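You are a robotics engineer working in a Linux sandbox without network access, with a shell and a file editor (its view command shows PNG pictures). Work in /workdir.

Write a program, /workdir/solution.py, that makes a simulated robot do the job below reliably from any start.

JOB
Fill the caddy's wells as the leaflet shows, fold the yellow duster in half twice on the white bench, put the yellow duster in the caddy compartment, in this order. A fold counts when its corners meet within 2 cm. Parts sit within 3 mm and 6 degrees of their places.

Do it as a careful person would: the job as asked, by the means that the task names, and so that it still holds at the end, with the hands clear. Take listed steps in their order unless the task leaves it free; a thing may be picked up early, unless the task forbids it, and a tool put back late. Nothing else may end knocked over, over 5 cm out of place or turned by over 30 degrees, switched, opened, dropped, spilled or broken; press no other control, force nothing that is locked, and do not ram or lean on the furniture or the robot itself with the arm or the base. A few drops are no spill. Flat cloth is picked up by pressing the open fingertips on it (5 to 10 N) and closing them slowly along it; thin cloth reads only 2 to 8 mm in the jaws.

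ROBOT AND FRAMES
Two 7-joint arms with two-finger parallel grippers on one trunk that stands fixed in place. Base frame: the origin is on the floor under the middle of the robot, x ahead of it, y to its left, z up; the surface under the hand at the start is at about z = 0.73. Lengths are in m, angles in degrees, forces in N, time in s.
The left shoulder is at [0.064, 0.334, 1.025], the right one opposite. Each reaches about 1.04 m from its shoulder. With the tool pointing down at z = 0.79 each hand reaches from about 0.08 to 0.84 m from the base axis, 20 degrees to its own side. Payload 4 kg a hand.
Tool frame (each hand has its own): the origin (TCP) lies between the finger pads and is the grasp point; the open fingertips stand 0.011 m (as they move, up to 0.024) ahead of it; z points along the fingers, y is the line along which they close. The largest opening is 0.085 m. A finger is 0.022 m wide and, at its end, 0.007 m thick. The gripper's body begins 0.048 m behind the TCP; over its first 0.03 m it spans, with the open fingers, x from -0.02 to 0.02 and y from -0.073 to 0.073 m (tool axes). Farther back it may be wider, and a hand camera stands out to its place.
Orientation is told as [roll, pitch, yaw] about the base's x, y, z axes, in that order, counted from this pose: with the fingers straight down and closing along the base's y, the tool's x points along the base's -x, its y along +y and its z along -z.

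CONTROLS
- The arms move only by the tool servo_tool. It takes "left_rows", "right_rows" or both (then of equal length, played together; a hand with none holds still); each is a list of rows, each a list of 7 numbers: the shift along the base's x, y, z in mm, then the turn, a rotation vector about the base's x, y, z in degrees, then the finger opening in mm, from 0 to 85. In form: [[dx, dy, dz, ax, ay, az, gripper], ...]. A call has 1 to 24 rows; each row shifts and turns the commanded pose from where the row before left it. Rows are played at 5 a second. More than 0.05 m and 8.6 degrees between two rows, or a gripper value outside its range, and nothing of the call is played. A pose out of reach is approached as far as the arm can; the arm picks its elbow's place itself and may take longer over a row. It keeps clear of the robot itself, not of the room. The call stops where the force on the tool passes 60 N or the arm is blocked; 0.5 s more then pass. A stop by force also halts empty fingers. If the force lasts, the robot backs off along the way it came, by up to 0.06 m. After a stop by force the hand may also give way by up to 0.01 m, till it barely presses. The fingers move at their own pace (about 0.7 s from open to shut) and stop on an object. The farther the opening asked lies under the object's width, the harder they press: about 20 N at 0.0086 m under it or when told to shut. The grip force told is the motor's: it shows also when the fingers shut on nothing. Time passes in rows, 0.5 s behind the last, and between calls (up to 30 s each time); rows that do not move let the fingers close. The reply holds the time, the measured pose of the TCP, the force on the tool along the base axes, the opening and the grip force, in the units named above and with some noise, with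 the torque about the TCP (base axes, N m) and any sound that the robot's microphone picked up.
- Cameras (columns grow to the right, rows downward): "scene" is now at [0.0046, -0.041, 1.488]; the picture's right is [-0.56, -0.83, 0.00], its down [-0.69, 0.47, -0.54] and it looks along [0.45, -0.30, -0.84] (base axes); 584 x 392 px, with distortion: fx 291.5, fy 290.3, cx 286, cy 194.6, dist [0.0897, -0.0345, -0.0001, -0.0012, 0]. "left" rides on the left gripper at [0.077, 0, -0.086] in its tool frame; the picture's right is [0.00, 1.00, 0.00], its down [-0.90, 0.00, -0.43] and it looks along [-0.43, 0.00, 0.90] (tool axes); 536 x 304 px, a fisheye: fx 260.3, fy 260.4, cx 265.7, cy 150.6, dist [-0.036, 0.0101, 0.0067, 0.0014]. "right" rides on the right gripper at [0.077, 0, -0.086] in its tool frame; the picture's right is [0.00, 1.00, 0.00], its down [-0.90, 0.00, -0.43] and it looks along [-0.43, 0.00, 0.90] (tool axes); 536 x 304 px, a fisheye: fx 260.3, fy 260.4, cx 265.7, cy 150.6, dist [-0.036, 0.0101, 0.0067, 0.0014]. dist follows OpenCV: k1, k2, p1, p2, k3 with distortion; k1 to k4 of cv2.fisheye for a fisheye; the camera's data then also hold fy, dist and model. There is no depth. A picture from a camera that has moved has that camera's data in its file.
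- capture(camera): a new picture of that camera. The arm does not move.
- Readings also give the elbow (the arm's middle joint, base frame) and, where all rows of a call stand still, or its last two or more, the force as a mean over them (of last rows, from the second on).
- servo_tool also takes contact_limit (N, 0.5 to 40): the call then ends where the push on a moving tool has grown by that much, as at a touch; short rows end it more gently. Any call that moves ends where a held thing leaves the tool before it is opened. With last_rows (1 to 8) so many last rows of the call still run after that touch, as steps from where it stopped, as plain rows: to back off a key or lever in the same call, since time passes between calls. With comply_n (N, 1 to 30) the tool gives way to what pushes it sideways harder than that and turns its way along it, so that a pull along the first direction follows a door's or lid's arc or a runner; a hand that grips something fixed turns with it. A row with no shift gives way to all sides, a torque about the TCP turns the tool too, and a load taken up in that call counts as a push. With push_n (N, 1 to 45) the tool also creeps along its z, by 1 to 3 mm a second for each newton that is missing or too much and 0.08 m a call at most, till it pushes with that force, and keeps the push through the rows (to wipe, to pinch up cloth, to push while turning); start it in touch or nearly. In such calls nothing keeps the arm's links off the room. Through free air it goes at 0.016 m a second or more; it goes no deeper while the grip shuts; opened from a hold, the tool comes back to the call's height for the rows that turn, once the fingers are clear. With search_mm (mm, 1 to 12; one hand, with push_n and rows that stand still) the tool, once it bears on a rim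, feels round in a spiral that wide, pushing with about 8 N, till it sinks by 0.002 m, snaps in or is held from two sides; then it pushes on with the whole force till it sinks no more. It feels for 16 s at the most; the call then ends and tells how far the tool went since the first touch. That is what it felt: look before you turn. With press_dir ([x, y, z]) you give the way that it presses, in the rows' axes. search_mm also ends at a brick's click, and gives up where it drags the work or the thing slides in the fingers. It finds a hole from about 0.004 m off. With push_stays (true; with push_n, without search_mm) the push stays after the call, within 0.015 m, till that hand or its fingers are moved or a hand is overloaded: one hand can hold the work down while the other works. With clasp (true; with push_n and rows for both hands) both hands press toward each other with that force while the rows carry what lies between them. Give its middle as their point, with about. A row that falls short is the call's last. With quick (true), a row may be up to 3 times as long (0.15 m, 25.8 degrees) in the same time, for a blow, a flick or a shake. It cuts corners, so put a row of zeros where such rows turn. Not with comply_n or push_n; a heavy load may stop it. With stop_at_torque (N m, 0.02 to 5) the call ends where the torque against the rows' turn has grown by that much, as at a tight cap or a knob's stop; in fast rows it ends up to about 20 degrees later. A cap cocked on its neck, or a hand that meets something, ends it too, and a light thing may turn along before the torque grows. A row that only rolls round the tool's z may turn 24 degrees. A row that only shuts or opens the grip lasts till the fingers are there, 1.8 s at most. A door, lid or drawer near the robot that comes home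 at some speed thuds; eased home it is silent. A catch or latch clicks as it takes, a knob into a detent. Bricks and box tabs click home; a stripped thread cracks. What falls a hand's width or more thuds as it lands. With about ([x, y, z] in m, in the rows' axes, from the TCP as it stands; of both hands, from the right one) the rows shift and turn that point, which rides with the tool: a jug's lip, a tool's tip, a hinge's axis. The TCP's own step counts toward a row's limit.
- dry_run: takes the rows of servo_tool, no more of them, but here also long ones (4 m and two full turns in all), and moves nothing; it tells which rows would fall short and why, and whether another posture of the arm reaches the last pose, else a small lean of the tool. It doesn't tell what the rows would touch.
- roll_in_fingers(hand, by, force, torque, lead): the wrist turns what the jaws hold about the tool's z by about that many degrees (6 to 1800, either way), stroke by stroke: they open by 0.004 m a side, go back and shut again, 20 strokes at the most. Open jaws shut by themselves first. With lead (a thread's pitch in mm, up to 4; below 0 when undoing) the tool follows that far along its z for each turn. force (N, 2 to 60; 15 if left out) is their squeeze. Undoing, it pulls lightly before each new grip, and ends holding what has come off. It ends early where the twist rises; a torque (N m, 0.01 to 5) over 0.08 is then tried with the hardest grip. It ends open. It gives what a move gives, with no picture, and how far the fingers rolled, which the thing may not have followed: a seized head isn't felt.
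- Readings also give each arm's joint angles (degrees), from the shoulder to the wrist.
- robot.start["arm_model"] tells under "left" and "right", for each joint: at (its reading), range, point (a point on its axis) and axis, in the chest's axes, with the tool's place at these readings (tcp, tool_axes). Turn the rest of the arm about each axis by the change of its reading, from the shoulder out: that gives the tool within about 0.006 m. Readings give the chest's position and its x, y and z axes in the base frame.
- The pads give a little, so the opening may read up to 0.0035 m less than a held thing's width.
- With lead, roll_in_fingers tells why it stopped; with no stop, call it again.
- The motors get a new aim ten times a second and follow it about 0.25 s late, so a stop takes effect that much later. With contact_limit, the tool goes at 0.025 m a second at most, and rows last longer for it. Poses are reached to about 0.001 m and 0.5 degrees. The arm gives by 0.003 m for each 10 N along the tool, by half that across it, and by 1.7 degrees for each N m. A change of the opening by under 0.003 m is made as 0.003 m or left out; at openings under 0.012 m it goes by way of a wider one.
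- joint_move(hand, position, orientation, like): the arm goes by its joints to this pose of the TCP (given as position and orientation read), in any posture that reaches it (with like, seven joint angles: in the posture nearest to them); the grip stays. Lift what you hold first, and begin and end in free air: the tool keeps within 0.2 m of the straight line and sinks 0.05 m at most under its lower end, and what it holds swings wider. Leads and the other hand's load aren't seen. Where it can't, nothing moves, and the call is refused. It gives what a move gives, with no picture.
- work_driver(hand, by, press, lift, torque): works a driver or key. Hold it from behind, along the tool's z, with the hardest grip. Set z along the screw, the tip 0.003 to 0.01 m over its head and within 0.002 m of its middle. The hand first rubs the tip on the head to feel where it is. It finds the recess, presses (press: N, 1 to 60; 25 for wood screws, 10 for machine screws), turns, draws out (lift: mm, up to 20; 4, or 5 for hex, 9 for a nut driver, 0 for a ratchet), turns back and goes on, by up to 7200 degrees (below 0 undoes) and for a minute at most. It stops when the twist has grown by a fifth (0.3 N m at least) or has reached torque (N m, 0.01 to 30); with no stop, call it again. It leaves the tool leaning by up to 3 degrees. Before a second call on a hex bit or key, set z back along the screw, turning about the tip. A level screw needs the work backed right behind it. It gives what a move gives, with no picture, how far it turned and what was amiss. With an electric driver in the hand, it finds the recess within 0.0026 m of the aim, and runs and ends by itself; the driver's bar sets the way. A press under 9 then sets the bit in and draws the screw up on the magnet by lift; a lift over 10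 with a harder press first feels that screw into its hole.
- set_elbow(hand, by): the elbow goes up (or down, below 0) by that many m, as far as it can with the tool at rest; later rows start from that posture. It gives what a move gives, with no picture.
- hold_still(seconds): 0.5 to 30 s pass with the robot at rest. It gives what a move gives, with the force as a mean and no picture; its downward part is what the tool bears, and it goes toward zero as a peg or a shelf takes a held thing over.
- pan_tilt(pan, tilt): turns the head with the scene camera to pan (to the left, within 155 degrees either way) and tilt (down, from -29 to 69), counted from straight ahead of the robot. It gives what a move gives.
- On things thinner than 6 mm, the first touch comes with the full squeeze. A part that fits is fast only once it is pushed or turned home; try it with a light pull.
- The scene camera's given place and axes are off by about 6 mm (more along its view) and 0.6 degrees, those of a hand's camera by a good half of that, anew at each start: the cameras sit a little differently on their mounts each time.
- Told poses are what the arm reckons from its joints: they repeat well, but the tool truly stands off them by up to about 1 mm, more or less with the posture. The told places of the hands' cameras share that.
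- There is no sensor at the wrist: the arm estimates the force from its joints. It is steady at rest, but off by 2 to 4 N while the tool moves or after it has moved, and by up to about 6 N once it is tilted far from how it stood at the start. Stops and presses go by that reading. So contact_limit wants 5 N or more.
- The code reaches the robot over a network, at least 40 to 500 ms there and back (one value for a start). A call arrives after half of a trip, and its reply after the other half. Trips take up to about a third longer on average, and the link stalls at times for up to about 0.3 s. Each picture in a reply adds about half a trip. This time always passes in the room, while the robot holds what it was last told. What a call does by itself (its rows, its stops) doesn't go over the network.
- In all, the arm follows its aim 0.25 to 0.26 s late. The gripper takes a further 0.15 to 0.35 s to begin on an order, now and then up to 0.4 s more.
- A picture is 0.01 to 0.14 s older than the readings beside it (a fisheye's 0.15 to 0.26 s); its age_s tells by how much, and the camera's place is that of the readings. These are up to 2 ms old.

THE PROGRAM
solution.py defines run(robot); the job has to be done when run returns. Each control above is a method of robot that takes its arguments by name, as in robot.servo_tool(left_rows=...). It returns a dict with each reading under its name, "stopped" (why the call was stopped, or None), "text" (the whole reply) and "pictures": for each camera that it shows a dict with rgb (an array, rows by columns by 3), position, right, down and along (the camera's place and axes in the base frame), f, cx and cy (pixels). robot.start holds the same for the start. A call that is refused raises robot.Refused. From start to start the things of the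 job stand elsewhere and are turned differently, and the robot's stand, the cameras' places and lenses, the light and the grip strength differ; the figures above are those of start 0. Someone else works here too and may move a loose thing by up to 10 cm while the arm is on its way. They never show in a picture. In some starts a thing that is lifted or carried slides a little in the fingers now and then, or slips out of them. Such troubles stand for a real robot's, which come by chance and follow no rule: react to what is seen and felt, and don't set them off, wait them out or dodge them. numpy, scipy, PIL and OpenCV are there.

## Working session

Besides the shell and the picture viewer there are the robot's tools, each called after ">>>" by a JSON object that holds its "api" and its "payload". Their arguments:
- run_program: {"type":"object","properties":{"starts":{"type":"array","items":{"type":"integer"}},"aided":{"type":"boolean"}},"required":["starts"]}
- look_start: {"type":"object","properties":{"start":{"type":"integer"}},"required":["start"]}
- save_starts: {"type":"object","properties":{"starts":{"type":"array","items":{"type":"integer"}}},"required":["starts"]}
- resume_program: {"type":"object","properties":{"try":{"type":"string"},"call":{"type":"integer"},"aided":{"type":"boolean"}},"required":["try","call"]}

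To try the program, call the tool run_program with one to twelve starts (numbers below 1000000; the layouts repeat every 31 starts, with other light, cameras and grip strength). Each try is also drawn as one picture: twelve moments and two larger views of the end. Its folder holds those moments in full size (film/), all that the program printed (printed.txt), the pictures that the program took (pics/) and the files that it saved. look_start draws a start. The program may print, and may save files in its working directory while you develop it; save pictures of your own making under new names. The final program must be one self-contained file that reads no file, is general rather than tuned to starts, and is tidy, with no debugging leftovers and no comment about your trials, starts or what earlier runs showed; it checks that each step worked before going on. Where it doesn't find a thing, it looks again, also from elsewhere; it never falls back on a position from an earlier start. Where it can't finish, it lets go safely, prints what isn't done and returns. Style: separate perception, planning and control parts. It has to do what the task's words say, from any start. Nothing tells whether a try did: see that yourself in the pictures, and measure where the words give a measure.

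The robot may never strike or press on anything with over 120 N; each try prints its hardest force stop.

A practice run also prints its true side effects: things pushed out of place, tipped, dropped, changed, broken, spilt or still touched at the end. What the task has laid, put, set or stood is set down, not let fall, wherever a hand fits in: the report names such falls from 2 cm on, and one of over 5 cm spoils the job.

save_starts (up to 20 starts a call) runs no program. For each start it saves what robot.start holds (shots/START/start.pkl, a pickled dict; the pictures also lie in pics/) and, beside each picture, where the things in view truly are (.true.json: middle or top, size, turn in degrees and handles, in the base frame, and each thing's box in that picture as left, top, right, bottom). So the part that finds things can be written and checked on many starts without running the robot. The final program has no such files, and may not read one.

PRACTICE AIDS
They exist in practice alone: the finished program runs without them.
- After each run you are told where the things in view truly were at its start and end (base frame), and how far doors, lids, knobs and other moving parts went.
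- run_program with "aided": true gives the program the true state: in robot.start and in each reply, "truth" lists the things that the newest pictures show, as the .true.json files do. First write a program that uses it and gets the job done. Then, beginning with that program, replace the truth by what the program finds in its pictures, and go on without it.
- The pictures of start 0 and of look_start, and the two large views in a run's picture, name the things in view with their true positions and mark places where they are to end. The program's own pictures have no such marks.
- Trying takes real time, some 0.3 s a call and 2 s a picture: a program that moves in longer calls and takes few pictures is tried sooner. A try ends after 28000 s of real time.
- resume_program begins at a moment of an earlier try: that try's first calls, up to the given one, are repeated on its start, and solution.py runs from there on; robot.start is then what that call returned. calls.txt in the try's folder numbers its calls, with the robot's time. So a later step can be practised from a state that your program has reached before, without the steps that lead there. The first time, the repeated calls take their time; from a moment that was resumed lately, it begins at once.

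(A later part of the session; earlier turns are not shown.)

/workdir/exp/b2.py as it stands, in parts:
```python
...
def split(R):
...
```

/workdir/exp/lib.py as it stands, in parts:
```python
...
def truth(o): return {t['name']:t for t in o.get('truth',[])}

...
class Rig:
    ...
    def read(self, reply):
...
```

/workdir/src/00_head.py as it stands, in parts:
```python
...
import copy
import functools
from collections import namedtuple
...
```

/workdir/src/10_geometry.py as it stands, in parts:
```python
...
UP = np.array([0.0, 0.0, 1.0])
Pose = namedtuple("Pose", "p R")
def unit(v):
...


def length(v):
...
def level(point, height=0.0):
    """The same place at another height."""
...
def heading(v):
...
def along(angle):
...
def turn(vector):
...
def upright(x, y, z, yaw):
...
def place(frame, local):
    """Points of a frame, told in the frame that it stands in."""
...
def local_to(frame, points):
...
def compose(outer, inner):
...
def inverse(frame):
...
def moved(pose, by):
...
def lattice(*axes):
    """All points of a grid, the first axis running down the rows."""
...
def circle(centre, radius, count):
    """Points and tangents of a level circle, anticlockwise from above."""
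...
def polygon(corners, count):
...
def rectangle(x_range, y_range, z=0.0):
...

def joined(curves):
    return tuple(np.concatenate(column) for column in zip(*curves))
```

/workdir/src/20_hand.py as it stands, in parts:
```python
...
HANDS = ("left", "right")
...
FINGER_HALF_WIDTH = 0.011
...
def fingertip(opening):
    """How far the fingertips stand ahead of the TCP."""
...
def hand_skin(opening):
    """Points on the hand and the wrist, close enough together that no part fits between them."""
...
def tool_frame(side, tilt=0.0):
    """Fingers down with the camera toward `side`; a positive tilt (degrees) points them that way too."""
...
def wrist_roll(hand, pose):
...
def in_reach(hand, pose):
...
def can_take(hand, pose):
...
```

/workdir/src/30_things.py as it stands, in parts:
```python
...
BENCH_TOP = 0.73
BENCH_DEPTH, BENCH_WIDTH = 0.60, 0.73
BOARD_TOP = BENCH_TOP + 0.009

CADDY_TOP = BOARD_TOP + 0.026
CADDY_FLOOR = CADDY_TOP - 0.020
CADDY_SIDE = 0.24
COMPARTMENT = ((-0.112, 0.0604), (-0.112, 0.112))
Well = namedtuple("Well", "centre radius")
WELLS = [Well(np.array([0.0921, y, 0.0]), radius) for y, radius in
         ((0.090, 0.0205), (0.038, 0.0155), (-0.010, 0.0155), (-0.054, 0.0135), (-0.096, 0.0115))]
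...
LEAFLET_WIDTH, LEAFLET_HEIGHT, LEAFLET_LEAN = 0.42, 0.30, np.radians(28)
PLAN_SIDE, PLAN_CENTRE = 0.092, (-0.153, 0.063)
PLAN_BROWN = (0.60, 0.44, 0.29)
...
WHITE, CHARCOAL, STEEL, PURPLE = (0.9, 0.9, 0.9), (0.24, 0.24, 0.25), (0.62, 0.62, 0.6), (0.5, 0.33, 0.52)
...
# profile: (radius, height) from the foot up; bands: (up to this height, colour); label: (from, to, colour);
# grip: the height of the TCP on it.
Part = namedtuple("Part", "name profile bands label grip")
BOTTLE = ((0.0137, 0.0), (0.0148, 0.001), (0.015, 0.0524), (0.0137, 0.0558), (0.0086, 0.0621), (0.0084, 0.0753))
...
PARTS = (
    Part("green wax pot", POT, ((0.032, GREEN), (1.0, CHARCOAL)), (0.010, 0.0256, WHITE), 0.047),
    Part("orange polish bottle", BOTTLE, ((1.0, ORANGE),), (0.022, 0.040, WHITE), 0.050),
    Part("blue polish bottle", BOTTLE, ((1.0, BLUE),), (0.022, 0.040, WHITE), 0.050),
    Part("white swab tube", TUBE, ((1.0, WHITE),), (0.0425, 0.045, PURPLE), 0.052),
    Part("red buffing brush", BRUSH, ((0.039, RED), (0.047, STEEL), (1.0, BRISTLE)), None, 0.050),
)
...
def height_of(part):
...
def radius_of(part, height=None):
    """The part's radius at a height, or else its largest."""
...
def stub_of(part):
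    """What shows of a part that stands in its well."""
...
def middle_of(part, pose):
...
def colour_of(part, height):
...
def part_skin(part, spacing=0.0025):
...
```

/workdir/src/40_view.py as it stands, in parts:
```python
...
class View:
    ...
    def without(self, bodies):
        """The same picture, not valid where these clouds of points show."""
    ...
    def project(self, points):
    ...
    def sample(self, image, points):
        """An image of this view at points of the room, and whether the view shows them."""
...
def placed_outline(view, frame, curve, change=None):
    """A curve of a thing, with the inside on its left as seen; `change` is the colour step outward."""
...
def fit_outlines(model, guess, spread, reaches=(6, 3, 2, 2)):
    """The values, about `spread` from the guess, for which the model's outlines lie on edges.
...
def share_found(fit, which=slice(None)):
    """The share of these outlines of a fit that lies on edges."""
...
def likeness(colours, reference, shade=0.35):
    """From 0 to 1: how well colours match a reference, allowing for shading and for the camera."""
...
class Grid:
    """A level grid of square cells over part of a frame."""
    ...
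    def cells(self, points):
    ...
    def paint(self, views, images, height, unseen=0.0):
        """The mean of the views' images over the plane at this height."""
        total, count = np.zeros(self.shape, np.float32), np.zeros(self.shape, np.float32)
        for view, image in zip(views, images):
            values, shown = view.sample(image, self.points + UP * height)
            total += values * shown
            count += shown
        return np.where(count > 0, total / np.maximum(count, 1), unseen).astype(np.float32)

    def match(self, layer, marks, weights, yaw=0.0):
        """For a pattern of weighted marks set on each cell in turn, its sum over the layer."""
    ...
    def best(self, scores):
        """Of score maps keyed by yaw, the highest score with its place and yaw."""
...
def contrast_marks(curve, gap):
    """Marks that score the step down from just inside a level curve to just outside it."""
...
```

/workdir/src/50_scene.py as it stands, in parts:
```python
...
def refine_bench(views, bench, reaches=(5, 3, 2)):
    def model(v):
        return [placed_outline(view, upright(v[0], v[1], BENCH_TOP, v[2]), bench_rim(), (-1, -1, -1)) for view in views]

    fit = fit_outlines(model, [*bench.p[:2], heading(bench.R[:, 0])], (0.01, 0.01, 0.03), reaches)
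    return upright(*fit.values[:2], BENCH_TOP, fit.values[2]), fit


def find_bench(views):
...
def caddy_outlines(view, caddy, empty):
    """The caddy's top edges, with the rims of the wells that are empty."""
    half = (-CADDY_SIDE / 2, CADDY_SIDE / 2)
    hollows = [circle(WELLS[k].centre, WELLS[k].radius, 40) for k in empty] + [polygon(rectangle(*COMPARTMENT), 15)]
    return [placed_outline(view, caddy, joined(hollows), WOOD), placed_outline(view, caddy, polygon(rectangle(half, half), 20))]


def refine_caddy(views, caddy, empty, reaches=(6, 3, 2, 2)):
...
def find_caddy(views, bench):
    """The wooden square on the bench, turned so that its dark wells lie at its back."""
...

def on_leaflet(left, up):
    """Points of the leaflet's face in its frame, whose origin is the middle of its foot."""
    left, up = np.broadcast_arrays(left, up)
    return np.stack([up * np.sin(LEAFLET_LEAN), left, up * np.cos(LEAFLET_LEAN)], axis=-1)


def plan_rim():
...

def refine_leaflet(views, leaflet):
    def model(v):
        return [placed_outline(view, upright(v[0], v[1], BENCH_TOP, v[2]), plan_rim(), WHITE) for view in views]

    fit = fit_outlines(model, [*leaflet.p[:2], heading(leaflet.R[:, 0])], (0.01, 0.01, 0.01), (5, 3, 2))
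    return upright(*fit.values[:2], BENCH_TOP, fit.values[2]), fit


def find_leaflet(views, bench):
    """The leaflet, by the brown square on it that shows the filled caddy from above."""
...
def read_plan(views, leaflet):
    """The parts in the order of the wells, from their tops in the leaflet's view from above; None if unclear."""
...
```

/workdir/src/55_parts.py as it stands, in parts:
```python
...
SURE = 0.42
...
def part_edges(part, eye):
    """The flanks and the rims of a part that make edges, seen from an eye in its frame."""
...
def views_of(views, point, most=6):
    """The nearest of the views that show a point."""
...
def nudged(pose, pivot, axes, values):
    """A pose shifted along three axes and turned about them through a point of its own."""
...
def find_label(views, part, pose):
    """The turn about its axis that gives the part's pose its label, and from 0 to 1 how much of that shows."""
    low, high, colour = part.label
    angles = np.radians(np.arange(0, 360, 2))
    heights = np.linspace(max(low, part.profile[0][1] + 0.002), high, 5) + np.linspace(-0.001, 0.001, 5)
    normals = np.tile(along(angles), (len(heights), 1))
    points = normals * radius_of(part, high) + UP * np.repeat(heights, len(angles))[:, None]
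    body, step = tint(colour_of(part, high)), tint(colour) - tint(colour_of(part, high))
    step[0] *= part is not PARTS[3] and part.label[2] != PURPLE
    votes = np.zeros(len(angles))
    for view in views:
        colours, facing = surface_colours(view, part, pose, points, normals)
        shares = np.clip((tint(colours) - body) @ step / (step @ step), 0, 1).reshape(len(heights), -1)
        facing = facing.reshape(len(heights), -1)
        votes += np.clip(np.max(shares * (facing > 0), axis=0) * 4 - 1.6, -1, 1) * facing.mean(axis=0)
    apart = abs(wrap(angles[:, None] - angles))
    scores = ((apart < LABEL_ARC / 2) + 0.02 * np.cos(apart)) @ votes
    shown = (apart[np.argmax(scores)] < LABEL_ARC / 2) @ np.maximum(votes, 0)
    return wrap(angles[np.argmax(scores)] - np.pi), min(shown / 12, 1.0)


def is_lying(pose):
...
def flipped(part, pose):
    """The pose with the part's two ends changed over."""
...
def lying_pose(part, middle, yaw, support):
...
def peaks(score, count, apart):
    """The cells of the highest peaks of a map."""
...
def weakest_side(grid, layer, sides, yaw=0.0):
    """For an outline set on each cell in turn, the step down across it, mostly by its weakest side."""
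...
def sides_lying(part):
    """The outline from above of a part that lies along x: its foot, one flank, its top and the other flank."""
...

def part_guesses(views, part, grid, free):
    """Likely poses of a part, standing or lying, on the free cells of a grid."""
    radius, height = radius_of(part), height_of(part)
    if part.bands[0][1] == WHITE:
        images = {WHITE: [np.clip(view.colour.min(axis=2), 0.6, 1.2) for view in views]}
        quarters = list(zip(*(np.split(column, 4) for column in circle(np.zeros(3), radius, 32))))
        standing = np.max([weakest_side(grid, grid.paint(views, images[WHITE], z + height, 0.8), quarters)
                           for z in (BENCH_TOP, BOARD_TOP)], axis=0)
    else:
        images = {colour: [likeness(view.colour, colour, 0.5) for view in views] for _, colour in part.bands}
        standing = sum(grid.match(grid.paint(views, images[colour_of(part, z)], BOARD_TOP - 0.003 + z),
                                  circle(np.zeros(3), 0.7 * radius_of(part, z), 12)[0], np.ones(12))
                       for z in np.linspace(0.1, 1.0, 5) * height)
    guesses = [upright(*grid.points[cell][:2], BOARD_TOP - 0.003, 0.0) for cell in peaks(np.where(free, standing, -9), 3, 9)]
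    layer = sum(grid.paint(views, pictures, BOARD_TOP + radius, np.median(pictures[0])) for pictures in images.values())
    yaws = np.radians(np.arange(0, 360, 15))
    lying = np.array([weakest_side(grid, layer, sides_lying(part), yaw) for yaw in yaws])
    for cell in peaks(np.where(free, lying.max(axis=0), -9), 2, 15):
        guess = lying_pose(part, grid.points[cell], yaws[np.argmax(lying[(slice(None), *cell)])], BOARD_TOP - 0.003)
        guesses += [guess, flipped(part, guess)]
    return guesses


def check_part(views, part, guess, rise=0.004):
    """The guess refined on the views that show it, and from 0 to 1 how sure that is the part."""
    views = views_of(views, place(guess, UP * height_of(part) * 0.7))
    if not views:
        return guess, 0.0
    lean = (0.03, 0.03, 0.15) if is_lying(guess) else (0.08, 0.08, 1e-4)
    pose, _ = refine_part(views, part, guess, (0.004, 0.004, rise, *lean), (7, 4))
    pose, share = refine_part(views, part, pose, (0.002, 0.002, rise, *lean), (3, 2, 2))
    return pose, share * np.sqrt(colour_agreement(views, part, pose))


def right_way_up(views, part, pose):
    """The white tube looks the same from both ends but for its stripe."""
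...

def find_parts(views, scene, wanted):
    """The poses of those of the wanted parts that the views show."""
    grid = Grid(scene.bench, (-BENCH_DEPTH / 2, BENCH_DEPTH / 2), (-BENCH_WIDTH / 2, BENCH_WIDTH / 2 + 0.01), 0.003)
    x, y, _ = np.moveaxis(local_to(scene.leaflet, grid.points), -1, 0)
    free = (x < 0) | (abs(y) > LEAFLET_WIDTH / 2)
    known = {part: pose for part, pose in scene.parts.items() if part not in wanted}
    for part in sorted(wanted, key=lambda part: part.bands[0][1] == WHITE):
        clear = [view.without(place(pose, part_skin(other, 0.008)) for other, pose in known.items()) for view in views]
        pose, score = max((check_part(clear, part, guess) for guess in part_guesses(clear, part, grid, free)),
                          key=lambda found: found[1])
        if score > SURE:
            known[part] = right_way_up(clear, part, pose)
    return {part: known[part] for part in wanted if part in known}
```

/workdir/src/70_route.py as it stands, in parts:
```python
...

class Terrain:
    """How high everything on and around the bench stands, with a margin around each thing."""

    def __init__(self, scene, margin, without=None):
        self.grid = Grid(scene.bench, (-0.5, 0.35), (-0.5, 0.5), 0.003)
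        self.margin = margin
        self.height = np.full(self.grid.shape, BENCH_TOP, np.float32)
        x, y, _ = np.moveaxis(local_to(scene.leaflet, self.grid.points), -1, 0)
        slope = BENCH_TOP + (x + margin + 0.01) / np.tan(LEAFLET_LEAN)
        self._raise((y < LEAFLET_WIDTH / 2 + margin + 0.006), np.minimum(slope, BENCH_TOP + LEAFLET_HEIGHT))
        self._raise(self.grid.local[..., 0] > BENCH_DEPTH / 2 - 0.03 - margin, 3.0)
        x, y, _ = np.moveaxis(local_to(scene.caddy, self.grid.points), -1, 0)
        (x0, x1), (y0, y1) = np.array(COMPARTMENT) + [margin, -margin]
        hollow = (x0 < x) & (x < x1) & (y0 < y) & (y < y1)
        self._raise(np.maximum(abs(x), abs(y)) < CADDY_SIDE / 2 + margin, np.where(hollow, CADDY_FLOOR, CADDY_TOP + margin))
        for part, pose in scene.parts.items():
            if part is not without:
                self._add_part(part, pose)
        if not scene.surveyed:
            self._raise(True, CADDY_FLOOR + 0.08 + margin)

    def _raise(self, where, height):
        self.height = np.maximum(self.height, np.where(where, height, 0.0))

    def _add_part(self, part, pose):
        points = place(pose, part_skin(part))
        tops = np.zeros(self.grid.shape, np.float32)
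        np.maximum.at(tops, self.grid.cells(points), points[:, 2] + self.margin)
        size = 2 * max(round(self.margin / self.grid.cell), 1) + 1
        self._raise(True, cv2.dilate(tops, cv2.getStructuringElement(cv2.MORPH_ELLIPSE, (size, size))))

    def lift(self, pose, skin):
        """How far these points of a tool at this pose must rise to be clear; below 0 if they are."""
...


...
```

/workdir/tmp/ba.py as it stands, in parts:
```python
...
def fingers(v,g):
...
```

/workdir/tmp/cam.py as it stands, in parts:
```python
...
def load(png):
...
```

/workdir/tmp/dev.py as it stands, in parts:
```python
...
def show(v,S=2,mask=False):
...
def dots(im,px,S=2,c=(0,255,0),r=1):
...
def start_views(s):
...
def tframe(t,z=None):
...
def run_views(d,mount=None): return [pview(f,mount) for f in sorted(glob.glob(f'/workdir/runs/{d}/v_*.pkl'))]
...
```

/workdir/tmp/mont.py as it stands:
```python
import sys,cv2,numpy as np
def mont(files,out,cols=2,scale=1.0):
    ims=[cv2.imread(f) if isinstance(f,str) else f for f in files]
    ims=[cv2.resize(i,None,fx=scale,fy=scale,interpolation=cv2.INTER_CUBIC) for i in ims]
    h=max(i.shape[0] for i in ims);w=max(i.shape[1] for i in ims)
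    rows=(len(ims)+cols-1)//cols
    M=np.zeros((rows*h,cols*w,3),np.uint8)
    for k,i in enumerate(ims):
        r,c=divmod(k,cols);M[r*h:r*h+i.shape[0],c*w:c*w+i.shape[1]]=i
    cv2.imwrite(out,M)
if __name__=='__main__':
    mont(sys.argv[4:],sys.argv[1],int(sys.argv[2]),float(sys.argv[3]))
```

View /workdir/tmp/m.png

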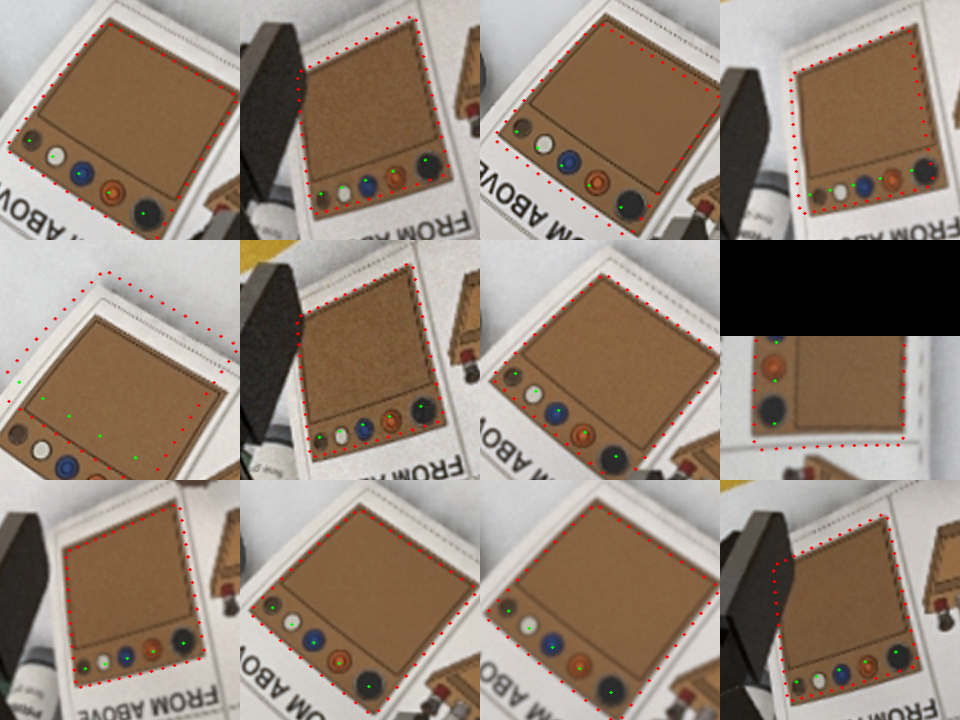

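```bash
cd /workdir && cat > tmp/t3.py <<'P'
from dev import *
M=pickle.load(open('tmp/m23.pkl','rb')); out=[]
for s in M:
    A=run_views(f'023_start{s}',M[s]); V=A[3:-1]; S=list(start_views(s).values()); B,_=find_bench(S)
    B,fb=refine_bench(V,B); L,f=find_leaflet(V,B); t=tab.truth(s).get('polishing kit leaflet')
    if not t: continue
    F=tframe(t,0.73); F=moved(F,-F.R[:,0]*0.0945)
    def model(x):
        c=rectangle((-.5,.5),(-.5,.5))*[x[0],x[1],0]
        return [placed_outline(v,moved(F,F.R[:,0]*x[4]),polygon(on_leaflet(x[2]+c[:,1],x[3]+c[:,0]),12),WHITE) for v in V]
    g=fit_outlines(model,[.092,.092,-.153,.063,0],[.003,.003,.003,.003,.003],(8,5,3,2))
    print(s,local_to(L,t['centre']),round(share_found(f),2),g.values,round(share_found(g),2),g.shown.sum())
P
python3 tmp/t3.py
```

```text
0 [ 0.0891 -0.0016  0.133 ] 0.49 [ 0.0944  0.0931 -0.1512  0.0654  0.0003] 0.97 68.0
1 [0.0939 0.001  0.133 ] 0.53 [ 0.0941  0.0914 -0.1518  0.0686 -0.0022] 0.86 122.0
3 [ 0.0874 -0.001   0.133 ] 0.48 [ 0.0941  0.0927 -0.1518  0.0666  0.0004] 1.0 66.0
5 [0.0936 0.0008 0.133 ] 0.53 [ 0.0932  0.0918 -0.1507  0.0694 -0.0031] 0.92 138.0
6 [ 0.088  -0.0012  0.133 ] 0.55 [ 0.0939  0.0927 -0.1512  0.0664 -0.0001] 0.92 75.0
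9 [0.0936 0.0026 0.133 ] 0.5 [ 0.0942  0.091  -0.1519  0.069  -0.0022] 0.87 130.0
20 [ 0.089  -0.0002  0.133 ] 0.51 [ 0.094   0.0926 -0.1521  0.0659 -0.0002] 0.99 70.0
26 [ 0.088  -0.0001  0.133 ] 0.54 [ 0.094   0.0926 -0.1523  0.0662  0.0002] 0.97 67.0
27 [0.0953 0.0014 0.133 ] 0.56 [ 0.0941  0.0915 -0.1517  0.0678 -0.0032] 0.89 142.0
```

```bash
cd /workdir && python3 - <<'P'
f='src/30_things.py'; s=open(f).read()
s=s.replace("PLAN_SIDE, PLAN_CENTRE = 0.092, (-0.153, 0.063)","PLAN_SIDE, PLAN_CENTRE = 0.093, (-0.152, 0.067)")
s=s.replace("BOARD_TOP = BENCH_TOP + 0.009\n","BOARD_TOP = BENCH_TOP + 0.009\nBOARD = ((-0.165, 0.165), (-0.13, 0.13))\n")
s=s.replace("# grip: the height of the TCP on it.","# waist: the height at which it is best taken when it lies.")
s=s.replace('"name profile bands label grip"','"name profile bands label waist"')
s=s.replace("WHITE), 0.047)","WHITE), 0.034)").replace("WHITE), 0.050)","WHITE), 0.034)").replace("PURPLE), 0.052)","PURPLE), 0.038)").replace("None, 0.050)","None, 0.029)")
s+='''

class Scene:
    """Where the things were last seen. `filled` lists the parts that stand in the wells, in the wells' order."""

    def __init__(self, bench, caddy, leaflet):
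        self.bench, self.caddy, self.leaflet = bench, caddy, leaflet
        self.board = None
        self.parts, self.filled = {}, []

    def empty_wells(self):
        return range(len(self.filled), len(WELLS))

    def seat(self, index):
        """The pose of a part that stands in this well."""
        return Pose(level(place(self.caddy, WELLS[index].centre), CADDY_FLOOR), self.caddy.R)

    def move_caddy(self, caddy):
        self.caddy = caddy
        self.parts.update({part: self.seat(index) for index, part in enumerate(self.filled)})

    def bodies(self, without=()):
        """Points on what shows of each part."""
        return [place(pose, part_skin(stub_of(part) if part in self.filled else part, 0.008))
                for part, pose in self.parts.items() if part not in without]

    def ground(self, points, margin=0.0):
        """The height of the bench, the board or the caddy at these points, or within a margin of them."""
        half = (-CADDY_SIDE / 2, CADDY_SIDE / 2)
        height = np.where(True if self.board is None else within(self.board, BOARD, points, margin), BOARD_TOP, BENCH_TOP)
        height = np.where(within(self.caddy, (half, half), points, margin), CADDY_TOP, height)
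        return np.where(within(self.caddy, COMPARTMENT, points, -margin), CADDY_FLOOR, height)
'''
open(f,'w').write(s)

f='src/10_geometry.py'; s=open(f).read()
s=s.replace('''def joined(''','''def within(frame, ranges, points, margin=0.0):
    """Which points lie over a rectangle of a frame, or within a margin of it."""
    local, (lows, highs) = local_to(frame, points)[..., :2], np.transpose(ranges)
    return np.all((local > lows - margin) & (local < highs + margin), axis=-1)


def joined(''')
open(f,'w').write(s)

f='src/40_view.py'; s=open(f).read()
s=s.replace("values, shown = view.sample(image, self.points + UP * height)","values, shown = view.sample(image, self.points + np.multiply.outer(height, UP))")
s=s.replace('"""The mean of the views\' images over the plane at this height."""','"""The mean of the views\' images at this height, or map of heights."""')
open(f,'w').write(s)

f='src/50_scene.py'; s=open(f).read()
s=s.replace('''def on_leaflet(''','''def find_board(views, bench, caddy):
    """The grey board that the caddy stands on."""
    grid = Grid(Pose(caddy.p, bench.R), (-0.36, 0.36), (-0.33, 0.33), 0.004)
    half = (-CADDY_SIDE / 2, CADDY_SIDE / 2)
    blueness = [np.clip(view.colour[..., 2] / (view.colour[..., 0] + 0.02), 1.0, 1.15) for view in views]
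    layer = np.where(within(caddy, (half, half), grid.points, 0.008), 1.075, grid.paint(views, blueness, BOARD_TOP, 1.075))
    marks = joined(contrast_marks(polygon(rectangle(*BOARD), 30), gap) for gap in (0.004, 0.012))
    near = length(grid.local) < 0.16
    _, middle, yaw = grid.best({yaw: grid.match(layer.astype(np.float32), *marks, yaw) * near
                                for yaw in heading(bench.R[:, 0]) + np.radians(np.arange(-16, 17, 2))})
    return upright(*middle[:2], BOARD_TOP, yaw)


def on_leaflet(''')
s=s.replace('''def refine_leaflet(views, leaflet):
    def model(v):
        return [placed_outline(view, upright(v[0], v[1], BENCH_TOP, v[2]), plan_rim(), WHITE) for view in views]

    fit = fit_outlines(model, [*leaflet.p[:2], heading(leaflet.R[:, 0])], (0.01, 0.01, 0.01), (5, 3, 2))
    return upright(*fit.values[:2], BENCH_TOP, fit.values[2]), fit
''','''def refine_leaflet(views, leaflet):
    def model(v):
        return [placed_outline(view, upright(v[0], v[1], BENCH_TOP, v[2]), plan_rim(), WHITE) for view in views]

    x, y, yaw = fit_outlines(model, [*leaflet.p[:2], heading(leaflet.R[:, 0])], (0.01, 0.01, 0.01), (8, 5, 3, 2)).values
    return upright(x, y, BENCH_TOP, yaw)
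''')
s=s.replace('''    fit = fit_outlines(model, [*bench.p[:2], heading(bench.R[:, 0])], (0.01, 0.01, 0.03), reaches)
    return upright(*fit.values[:2], BENCH_TOP, fit.values[2]), fit
''','''    x, y, yaw = fit_outlines(model, [*bench.p[:2], heading(bench.R[:, 0])], (0.01, 0.01, 0.03), reaches).values
    return upright(x, y, BENCH_TOP, yaw)
''')
open(f,'w').write(s)

f='src/55_parts.py'; s=open(f).read()
a=s.index('def part_guesses('); b=s.index('def check_part(')
s=s[:a]+'''def part_guesses(views, part, grid, ground, free):
    """Likely poses of a part, standing or lying, on the free cells of a grid."""
    radius, height = radius_of(part), height_of(part)
    if part.bands[0][1] == WHITE:
        images = {WHITE: [np.clip(view.colour.min(axis=2), 0.6, 1.2) for view in views]}
        quarters = list(zip(*(np.split(column, 4) for column in circle(np.zeros(3), radius, 32))))
        standing = weakest_side(grid, grid.paint(views, images[WHITE], ground + height, 0.8), quarters)
    else:
        images = {colour: [likeness(view.colour, colour, 0.5) for view in views] for _, colour in part.bands}
        standing = sum(grid.match(grid.paint(views, images[colour_of(part, z)], ground + z),
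                                  circle(np.zeros(3), 0.7 * radius_of(part, z), 12)[0], np.ones(12))
                       for z in np.linspace(0.1, 1.0, 5) * height)
    guesses = [upright(*grid.points[cell][:2], ground[cell], 0.0) for cell in peaks(np.where(free, standing, -9), 3, 9)]
    layer = sum(grid.paint(views, pictures, ground + radius + 0.004, np.median(pictures[0])) for pictures in images.values())
    yaws = np.radians(np.arange(0, 360, 15))
    lying = np.array([weakest_side(grid, layer, sides_lying(part), yaw) for yaw in yaws])
    for cell in peaks(np.where(free, lying.max(axis=0), -9), 2, 15):
        guess = lying_pose(part, grid.points[cell], yaws[np.argmax(lying[(slice(None), *cell)])], ground[cell])
        guesses += [guess, flipped(part, guess)]
    return guesses


'''+s[b:]
a=s.index('def find_parts(')
s=s[:a]+'''def settled(scene, part, pose):
    """A part seen nearly upright and nearly on the ground stands on it."""
    ground = float(scene.ground(pose.p, radius_of(part, 0.0) * 0.5))
    if pose.R[2, 2] > np.cos(np.radians(3)) and abs(pose.p[2] - ground) < 0.004:
        return upright(*middle_of(part, pose)[:2], ground, 0.0)
    return pose


def find_parts(views, scene, wanted):
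    """Enters in the scene those of the wanted parts that the views show."""
    grid = Grid(scene.bench, (-BENCH_DEPTH / 2, BENCH_DEPTH / 2), (-BENCH_WIDTH / 2, BENCH_WIDTH / 2 + 0.01), 0.003)
    x, y, _ = np.moveaxis(local_to(scene.leaflet, grid.points), -1, 0)
    free, ground = (x < 0) | (abs(y) > LEAFLET_WIDTH / 2), scene.ground(grid.points)
    for part in sorted(wanted, key=lambda part: part.bands[0][1] == WHITE):
        clear = [view.without(scene.bodies()) for view in views]
        pose, score = max((check_part(clear, part, guess) for guess in part_guesses(clear, part, grid, ground, free)),
                          key=lambda found: found[1])
        if score > SURE:
            scene.parts[part] = settled(scene, part, right_way_up(clear, part, pose))


def find_held(view, scene, part, hold, slack):
    """From one picture: a held part's pose in the tool frame, how well it fits, and the caddy's pose.

    `slack` is how far the part may lie off the guess along the fingers.
    """
    near = view.without(scene.bodies(without=[part]))
    for reaches, share in (((8, 5, 3), 1.0), ((3, 2, 2), 0.5)):
        curves = part_edges(part, local_to(compose(view.tool, hold), view.camera.p))
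        guess = hold

        def model(v):
            frame = compose(view.tool, nudged(guess, UP * height_of(part) / 2, np.eye(3), v))
            return [placed_outline(near, frame, curve) for curve in curves]

        fit = fit_outlines(model, np.zeros(6), np.array([0.004, 0.001, slack, 0.008, 0.06, 0.002]) * share, reaches)
        hold = nudged(guess, UP * height_of(part) / 2, np.eye(3), fit.values)
    behind = near.without([place(compose(view.tool, hold), part_skin(part, 0.008))])
    caddy, caddy_fit = refine_caddy([behind], scene.caddy, scene.empty_wells())
    return hold, share_found(fit), caddy if share_found(caddy_fit) > 0.5 else None
'''
s=s.replace("    step[0] *= part is not PARTS[3] and part.label[2] != PURPLE\n","    step[0] *= colour == WHITE\n")
open(f,'w').write(s)

f='src/70_route.py'; s=open(f).read()
a=s.index('class Terrain'); b=s.index('    def _raise(')
s=s[:a]+'''class Terrain:
    """How high everything on and around the bench stands, with a margin beside and over each thing."""

    def __init__(self, scene, margin, headroom, without=None):
        self.grid = Grid(scene.bench, (-0.5, 0.35), (-0.5, 0.5), 0.002)
        self.margin = margin
        self.height = scene.ground(self.grid.points, margin) + headroom
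        x, y, _ = np.moveaxis(local_to(scene.leaflet, self.grid.points), -1, 0)
        slope = BENCH_TOP + (x + margin + 0.004) / np.tan(LEAFLET_LEAN)
        self._raise((y < LEAFLET_WIDTH / 2 + margin + 0.004), np.minimum(slope, BENCH_TOP + LEAFLET_HEIGHT))
        self._raise(self.grid.local[..., 0] > BENCH_DEPTH / 2 - 0.02 - margin, 3.0)
        for part, pose in scene.parts.items():
            if part is not without:
                self._add_part(part, pose)
        if any(part not in scene.parts for part in PARTS if part is not without):
            self._raise(True, CADDY_FLOOR + max(map(height_of, PARTS)) + headroom)

'''+s[b:]
s=s.replace("points = place(pose, part_skin(part))","points = place(pose, part_skin(part, 0.0015))")
s=s.replace("def lift(self, pose, skin):","def lift(self, pose, skin):")
open(f,'w').write(s)
P
cat > src/72_grasp.py <<'P'
# --------------------------------------------------------------------------------------
# Planning: taking a part and setting it down
# --------------------------------------------------------------------------------------

FINGER_PLAY = 0.006
RELEASE_PLAY = 0.004
BARE_FOOT = 0.0245
HEADINGS = np.radians(np.arange(0, 360, 10))
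MARGIN_COSTS = ((0.010, 0.0), (0.007, 0.6), (0.004, 2.0), (0.002, 5.0))
Transfer = namedtuple("Transfer", "cost hand pick put")


def opening_for(part, play):
    return round(2 * (radius_of(part) + play), 4)


def reach_down(part, tilt):
    """How far the fingertips reach under the TCP when they hold the part."""
    tilt = np.radians(tilt)
    return fingertip(2 * radius_of(part) - 0.004) * np.cos(tilt) + FINGER_HALF_WIDTH * abs(np.sin(tilt))


def picks(scene, part, pose):
    """Tool poses that hold the part as it stands or lies, in groups that hold it the same way."""
    if is_lying(pose):
        waist = place(pose, UP * part.waist)
        for sign, tilt in itertools.product((1, -1), range(-60, 61, 10)):
            R = tool_frame(sign * pose.R[:, 2], tilt)
            height = max(scene.ground(waist) + 0.0025, waist[2] - 0.02) + reach_down(part, tilt)
            yield [Pose(waist + R[:, 2] * (height - waist[2]) / R[2, 2], R)]
        return
    standing = pose if pose.R[2, 2] > 0 else flipped(part, pose)
    for tilt in (0, 6, -6, 12, -12, 20, -20, 30, -30, 45, -45):
        middle = UP * (BARE_FOOT + reach_down(part, tilt))
        yield [compose(standing, Pose(middle, tool_frame(along(angle), tilt))) for angle in HEADINGS]


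def hold_of(tool, pose):
    """The part's pose in the tool frame once the pads have centred it."""
    hold = compose(inverse(tool), pose)
    axis = unit(hold.R[:, 2] * [1, 0, 1])
    return Pose(hold.p * [1, 0, 1], np.column_stack([np.cross([0, 1, 0], axis), [0, 1, 0], axis]))


def tool_for(hold, pose, angle):
    """The tool pose that stands a held part on this pose, with the camera toward `angle`."""
    return compose(Pose(pose.p, turn(UP * (angle + np.pi))), inverse(hold))


class Clearance:
    """What it costs to come down on a pose with the fingers round a part."""

    def __init__(self, scene, part):
        self.part = part
        self.terrains = [(Terrain(scene, margin, 0.001, part), cost) for margin, cost in MARGIN_COSTS]

    def cost(self, hand, pose, play):
        if not (can_take(hand, pose) and in_reach(hand, moved(pose, UP * 0.05))):
            return np.inf
        skin = hand_skin(opening_for(self.part, play))
        return next((cost for terrain, cost in self.terrains if terrain.lift(pose, skin) <= 0), np.inf)


def transfers(scene, part, puts, rolls, hand_costs):
    """Ways to move a part, cheapest first. `puts` gives for a hold the tool poses at its end, with their costs."""
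    clearance, pose, found = Clearance(scene, part), scene.parts[part], []
    for group in picks(scene, part, pose):
        hold = hold_of(group[0], pose)
        lean = np.degrees(np.arccos(-group[0].R[2, 2]))
        for hand in HANDS:
            cost, pick = min(((clearance.cost(hand, tool, FINGER_PLAY) + 0.15 * abs(wrist_roll(hand, tool) - rolls[hand]), tool)
                              for tool in group), key=lambda option: option[0])
            if np.isfinite(cost):
                ends = [(extra + clearance.cost(hand, tool, RELEASE_PLAY)
                         + 0.15 * abs(wrist_roll(hand, tool) - wrist_roll(hand, pick)), tool) for extra, tool in puts(hold)]
                extra, put = min(ends, key=lambda option: option[0], default=(np.inf, None))
                found.append(Transfer(cost + extra + hand_costs[hand] + 0.04 * lean, hand, pick, put))
    return sorted((transfer for transfer in found if np.isfinite(transfer.cost)), key=lambda transfer: transfer.cost)


def hold_tilt(hold):
    """By how many degrees the tool is tilted when the held part is upright."""
    return np.degrees(np.arctan2(hold.R[0, 2], -hold.R[2, 2]))


def into_well(scene, index):
    """Ends of a transfer with the part in a well, best where the neighbours don't hide the well."""
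    seat = scene.seat(index)
    filled_side = scene.caddy.R[:, 1] * (index > 0)

    def puts(hold):
        if -21 < hold_tilt(hold) < 21:
            for angle in HEADINGS:
                yield 1.5 * max(along(angle) @ filled_side, 0) + 0.06 * max(hold_tilt(hold), 0), tool_for(hold, seat, angle)

    return puts


def into_compartment(scene, part):
    """Ends of a transfer with the part on a free spot of the compartment: upright if that can be, else lying."""
    others = [pose.p for other, pose in scene.parts.items() if other is not part and other not in scene.filled]
    spots = place(scene.caddy, lattice([-0.03, -0.06], [0.0, 0.055, -0.055], CADDY_FLOOR - CADDY_TOP).reshape(-1, 3))
    spots = [spot for spot in spots if all(length(spot - other) > 0.075 for other in others)][:3]

    def puts(hold):
        tilt = hold_tilt(hold)
        for spot, angle in itertools.product(spots, HEADINGS[::2]):
            if abs(tilt) < 61:
                yield 0.03 * abs(tilt), tool_for(hold, upright(*spot, 0.0), angle)
            elif abs(abs(tilt) - 90) < 46:
                R = tool_frame(along(angle), tilt - np.sign(tilt) * 90)
                middle = spot + UP * radius_of(part)
                yield 9.0, Pose(middle - R @ middle_of(part, hold), R)

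    return puts
P
sed -i 's/^import functools$/import functools\nimport itertools/' src/00_head.py
cat > tmp/t2.py <<'P'
from dev import *
import time
M=pickle.load(open('tmp/m23.pkl','rb')); SC={}
for s in M:
    A=run_views(f'023_start{s}',M[s]); V=A[3:-1]; S=list(start_views(s).values()); B=refine_bench(V,find_bench(S)); C,_=refine_caddy(V,find_caddy(S,B),range(5))
    sc=Scene(B,C,find_leaflet(V,B)); sc.board=find_board(V,B,C); T=tab.truth(s); tb=tframe(T['polishing project board'])
    t0=time.time(); find_parts(V,sc,PARTS); t1=time.time(); SC[s]=(B,C,sc.leaflet,sc.board,dict(sc.parts))
    print(s,'board',(local_to(tb,sc.board.p)[:2]*1000).round(),round(np.degrees(heading(tb.R.T@sc.board.R[:,0]))),'plan',bool(read_plan(V,sc.leaflet)),[round(length(middle_of(p,x)-T[p.name]['centre'])*1000,1) for p,x in sc.parts.items()],round(t1-t0,1))
P
python3 tmp/t2.py | sed 's/np.float64//g'
```

```text
0 board [-4.  2.] 0 plan True [(0.8), (1.0), (0.8), (1.6), (0.8)] 3.1
1 board [-1.  0.] 0 plan True [(0.8), (0.9), (0.9), (1.6), (0.6)] 3.3
3 board [-3. -1.] 0 plan True [(0.7), (0.5), (0.6), (1.5), (0.7)] 3.2
5 board [-2. -0.] -1 plan True [(0.9), (0.6), (0.5), (1.6), (0.3)] 3.4
6 board [3. 3.] 0 plan True [(1.3), (1.0), (1.0), (1.6), (0.7)] 3.3
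9 board [-3. -3.] 2 plan True [(1.2), (0.8), (1.0), (1.5), (1.1)] 4.0
14 board [-4.  1.] -2 plan False [(0.9), (0.4), (0.6), (1.5), (0.5)] 3.0
16 board [-41. -11.] -4 plan True [(2.3), (2.1), (1.7), (2.2), (3.3)] 3.2
19 board [ 1. -5.] 0 plan True [(1.0), (0.6), (0.9), (1.8), (1.0)] 3.2
20 board [-4. -0.] 0 plan True [(0.9), (0.5), (0.3), (1.8), (415.8)] 3.2
26 board [-4. -2.] -2 plan True [(1.0), (0.5), (0.8), (1.5), (0.8)] 3.1
27 board [-4. -2.] 2 plan True [(2.6), (0.9), (1.1), (1.8), (495.4)] 3.6
```

```bash
cd /workdir && python3 - <<'P'
f='src/55_parts.py'; s=open(f).read()
s=s.replace('''def check_part(views, part, guess, rise=0.004):
    """The guess refined on the views that show it, and from 0 to 1 how sure that is the part."""
    views = views_of(views, place(guess, UP * height_of(part) * 0.7))
''','''def clear_views(views, point, bodies):
    """The views that show a point, without the bodies that stand before it."""
    def before(view):
        return [body for body in bodies if length(body - view.camera.p).min() < length(point - view.camera.p)]

    return [view.without(before(view)) for view in views_of(views, point)]


def check_part(views, part, guess, others, rise=0.004):
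    """The guess refined on the views that show it, and from 0 to 1 how sure that is the part."""
    views = clear_views(views, place(guess, UP * height_of(part) * 0.7), others)
''')
s=s.replace('''        clear = [view.without(scene.bodies()) for view in views]
        pose, score = max((check_part(clear, part, guess) for guess in part_guesses(clear, part, grid, ground, free)),
                          key=lambda found: found[1])
        if score > SURE:
            scene.parts[part] = settled(scene, part, right_way_up(clear, part, pose))
''','''        others = scene.bodies()
        for body in others:
            free[grid.cells(body)] = False
        guesses = part_guesses(views, part, grid, ground, ndimage.binary_erosion(free, iterations=2))
        pose, score = max((check_part(views, part, guess, others) for guess in guesses), key=lambda found: found[1])
        if score > SURE:
            scene.parts[part] = settled(scene, part, right_way_up(views, part, pose))
''')
open(f,'w').write(s)
P
cat > tmp/t3.py <<'P'
from dev import *
M=pickle.load(open('tmp/m23.pkl','rb')); out=[]; out2=[]
_cp=check_part
import dev
for s in (16,20,27,9):
    A=run_views(f'023_start{s}',M[s]); V=A[3:-1]; S=list(start_views(s).values()); B=refine_bench(V,find_bench(S)); C,_=refine_caddy(V,find_caddy(S,B),range(5))
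    sc=Scene(B,C,find_leaflet(V,B)); sc.board=find_board(V,B,C); R=[]
    def spy(*a,**k): r=_cp(*a,**k); R.append(r); return r
    dev.check_part=spy
    find_parts(V,sc,PARTS); p=PARTS[3]
    print(s,[(local_to(B,middle_of(p,x)).round(3).tolist(),round(float(q),2)) for x,q in R[-7:]])
    grid = Grid(Pose(C.p, B.R), (-0.36, 0.36), (-0.33, 0.33), 0.003)
    out2.append(np.dstack([grid.paint(V,[v.colour[...,k].copy() for v in V],BOARD_TOP)*230 for k in (2,1,0)]).clip(0,255).astype(np.uint8)[::-1,::-1])
    x,q=max([r for r in R[-7:] if length(middle_of(p,r[0])-tab.truth(s)[p.name]['centre'])>.02],key=lambda r:r[1])
    v=views_of(V,middle_of(p,x),4)[0]; a,b=v.project(middle_of(p,x)[None])[0].astype(int); im=dots(show(v,2),v.project(place(x,joined(part_edges(p,local_to(x,v.camera.p)))[0])))
    out.append(cv2.copyMakeBorder(im,120,120,120,120,0)[2*b:2*b+240,2*a:2*a+240])
mont(out+out2,'tmp/m.png',4,1)
P
python3 tmp/t3.py
```

```text
16 [([0.206, -0.302, 0.034], 0.43), ([0.185, -0.276, 0.032], 0.29), ([0.161, -0.248, 0.037], 0.22), ([0.108, 0.3, 0.009], 0.54), ([0.105, 0.3, 0.01], 0.57), ([-0.246, -0.286, 0.009], 0.18), ([-0.248, -0.286, 0.01], 0.14)]
20 [([-0.001, 0.021, 0.034], 0.73), ([0.204, -0.301, 0.034], 0.44), ([0.186, -0.277, 0.039], 0.43), ([0.258, -0.234, 0.014], 0.35), ([0.258, -0.234, 0.015], 0.4), ([0.225, -0.329, 0.018], 0.5), ([0.224, -0.328, 0.018], 0.62)]
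27 [([0.035, 0.094, 0.043], 0.62), ([0.155, -0.224, 0.035], 0.07), ([-0.138, -0.179, 0.033], 0.05), ([-0.172, 0.341, 0.015], 0.12), ([-0.172, 0.341, 0.015], 0.11), ([-0.053, 0.074, 0.042], 0.09), ([-0.051, 0.077, 0.055], 0.08)]
9 [([-0.007, 0.025, 0.035], 0.58), ([0.036, -0.339, 0.047], 0.04), ([0.272, -0.239, 0.039], 0.42), ([-0.051, 0.072, 0.053], 0.21), ([-0.052, 0.073, 0.055], 0.19), ([-0.019, -0.049, 0.021], 0.08), ([-0.019, -0.05, 0.02], 0.07)]
```

View /workdir/tmp/m.png

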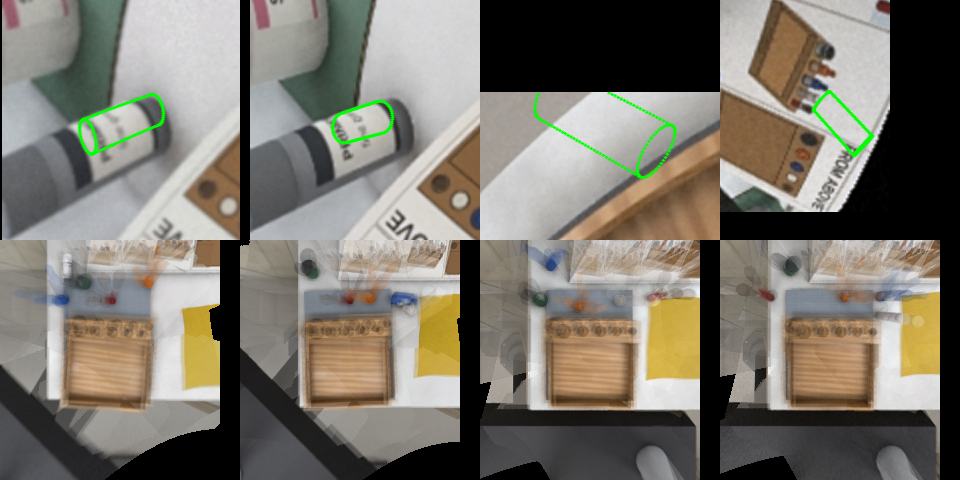

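```bash
cd /workdir && python3 - <<'P'
f='src/55_parts.py'; s=open(f).read()
s=s.replace("free, ground = (x < 0) | (abs(y) > LEAFLET_WIDTH / 2), scene","free, ground = (x < 0) | (y > LEAFLET_WIDTH / 2), scene")
s=s.replace('''        pose, score = max((check_part(views, part, guess, others) for guess in guesses), key=lambda found: found[1])
''','''        pose, score = max((check_part(views, part, guess, others) for guess in guesses
                           if len(views_of(views, middle_of(part, guess))) > 1), key=lambda found: found[1], default=(None, 0))
''')
open(f,'w').write(s)
f='src/50_scene.py'; s=open(f).read()
a=s.index('def find_board('); b=s.index('def on_leaflet(')
s=s[:a]+'''def find_board(views, bench, caddy):
    """The bluish board that the caddy stands on."""
    box = [place(caddy, polygon(rectangle(*CADDY_TOP_FACE, z), 8)[0]) for z in (0.0, BOARD_TOP - CADDY_TOP)]
    views = [view.without([np.concatenate(box)]) for view in views]
    grid = Grid(Pose(caddy.p, bench.R), (-0.36, 0.36), (-0.33, 0.33), 0.004)
    blueness = [np.clip((view.colour[..., 2] / (view.colour[..., 0] + 0.02) - 1.07) / 0.05, -1, 1) for view in views]
    layer = grid.paint(views, blueness, BOARD_TOP)
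    marks = lattice(*(np.arange(low + 0.002, high, 0.004) for low, high in BOARD), 0.0).reshape(-1, 3)
    _, middle, yaw = grid.best({yaw: grid.match(layer, marks, np.ones(len(marks)), yaw) - 1e6 * (length(grid.local) > 0.16)
                                for yaw in heading(bench.R[:, 0]) + np.radians(np.arange(-16, 17, 2))})

    def model(v):
        return [placed_outline(view, upright(v[0], v[1], BOARD_TOP, v[2]), polygon(rectangle(*BOARD), 40), WHITE) for view in views]

    x, y, yaw = fit_outlines(model, [*middle[:2], yaw], (0.004, 0.004, 0.02), (6, 4, 3)).values
    return upright(x, y, BOARD_TOP, yaw)


'''+s[b:]
s=s.replace('''    half = (-CADDY_SIDE / 2, CADDY_SIDE / 2)
    hollows''','''    hollows''').replace("polygon(rectangle(half, half), 20))]","polygon(rectangle(*CADDY_TOP_FACE), 20))]")
open(f,'w').write(s)
f='src/30_things.py'; s=open(f).read()
s=s.replace("CADDY_SIDE = 0.24\n","CADDY_SIDE = 0.24\nCADDY_TOP_FACE = ((-0.12, 0.12), (-0.12, 0.12))\n")
s=s.replace("        half = (-CADDY_SIDE / 2, CADDY_SIDE / 2)\n","").replace("within(self.caddy, (half, half), points, margin)","within(self.caddy, CADDY_TOP_FACE, points, margin)")
open(f,'w').write(s)
P
cat >> tmp/t2.py <<'P'
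pickle.dump({s:[tuple(x) for x in v[:4]]+[{p.name:tuple(x) for p,x in v[4].items()}] for s,v in SC.items()},open('tmp/sc23.pkl','wb'))
P
python3 tmp/t2.py | sed 's/np.float64//g'
```

```text
0 board [0. 0.] 0 plan True [(0.8), (1.0), (0.8), (1.6), (0.8)] 3.7
1 board [ 1. -1.] 0 plan True [(0.8), (0.9), (0.9), (1.6), (0.6)] 3.7
3 board [1. 1.] 0 plan True [(0.7), (0.5), (0.6), (1.5), (0.7)] 3.9
5 board [1. 1.] 0 plan True [(0.9), (0.6), (0.5), (1.6), (0.3)] 3.9
6 board [1. 0.] 0 plan True [(1.3), (1.0), (1.0), (1.6), (0.7)] 3.4
9 board [ 1. -1.] 0 plan True [(1.2), (0.8), (1.0), (1.5), (1.1)] 4.5
14 board [ 0. -0.] 0 plan False [(0.9), (0.4), (0.6), (1.5), (0.5)] 3.3
16 board [-3. -1.] 0 plan True [(1.5), (1.5), (1.0), (2.2), (3.3)] 3.6
19 board [-0. -0.] 0 plan True [(1.0), (0.6), (0.9), (1.8), (1.0)] 3.7
20 board [-0. -0.] 0 plan True [(0.9), (0.5), (0.3), (1.8), (0.8)] 3.5
26 board [-1.  1.] 0 plan True [(1.0), (0.5), (0.8), (1.5), (0.8)] 3.1
27 board [-1.  0.] 0 plan True [(2.6), (0.9), (1.1), (1.8), (0.7)] 4.0
```

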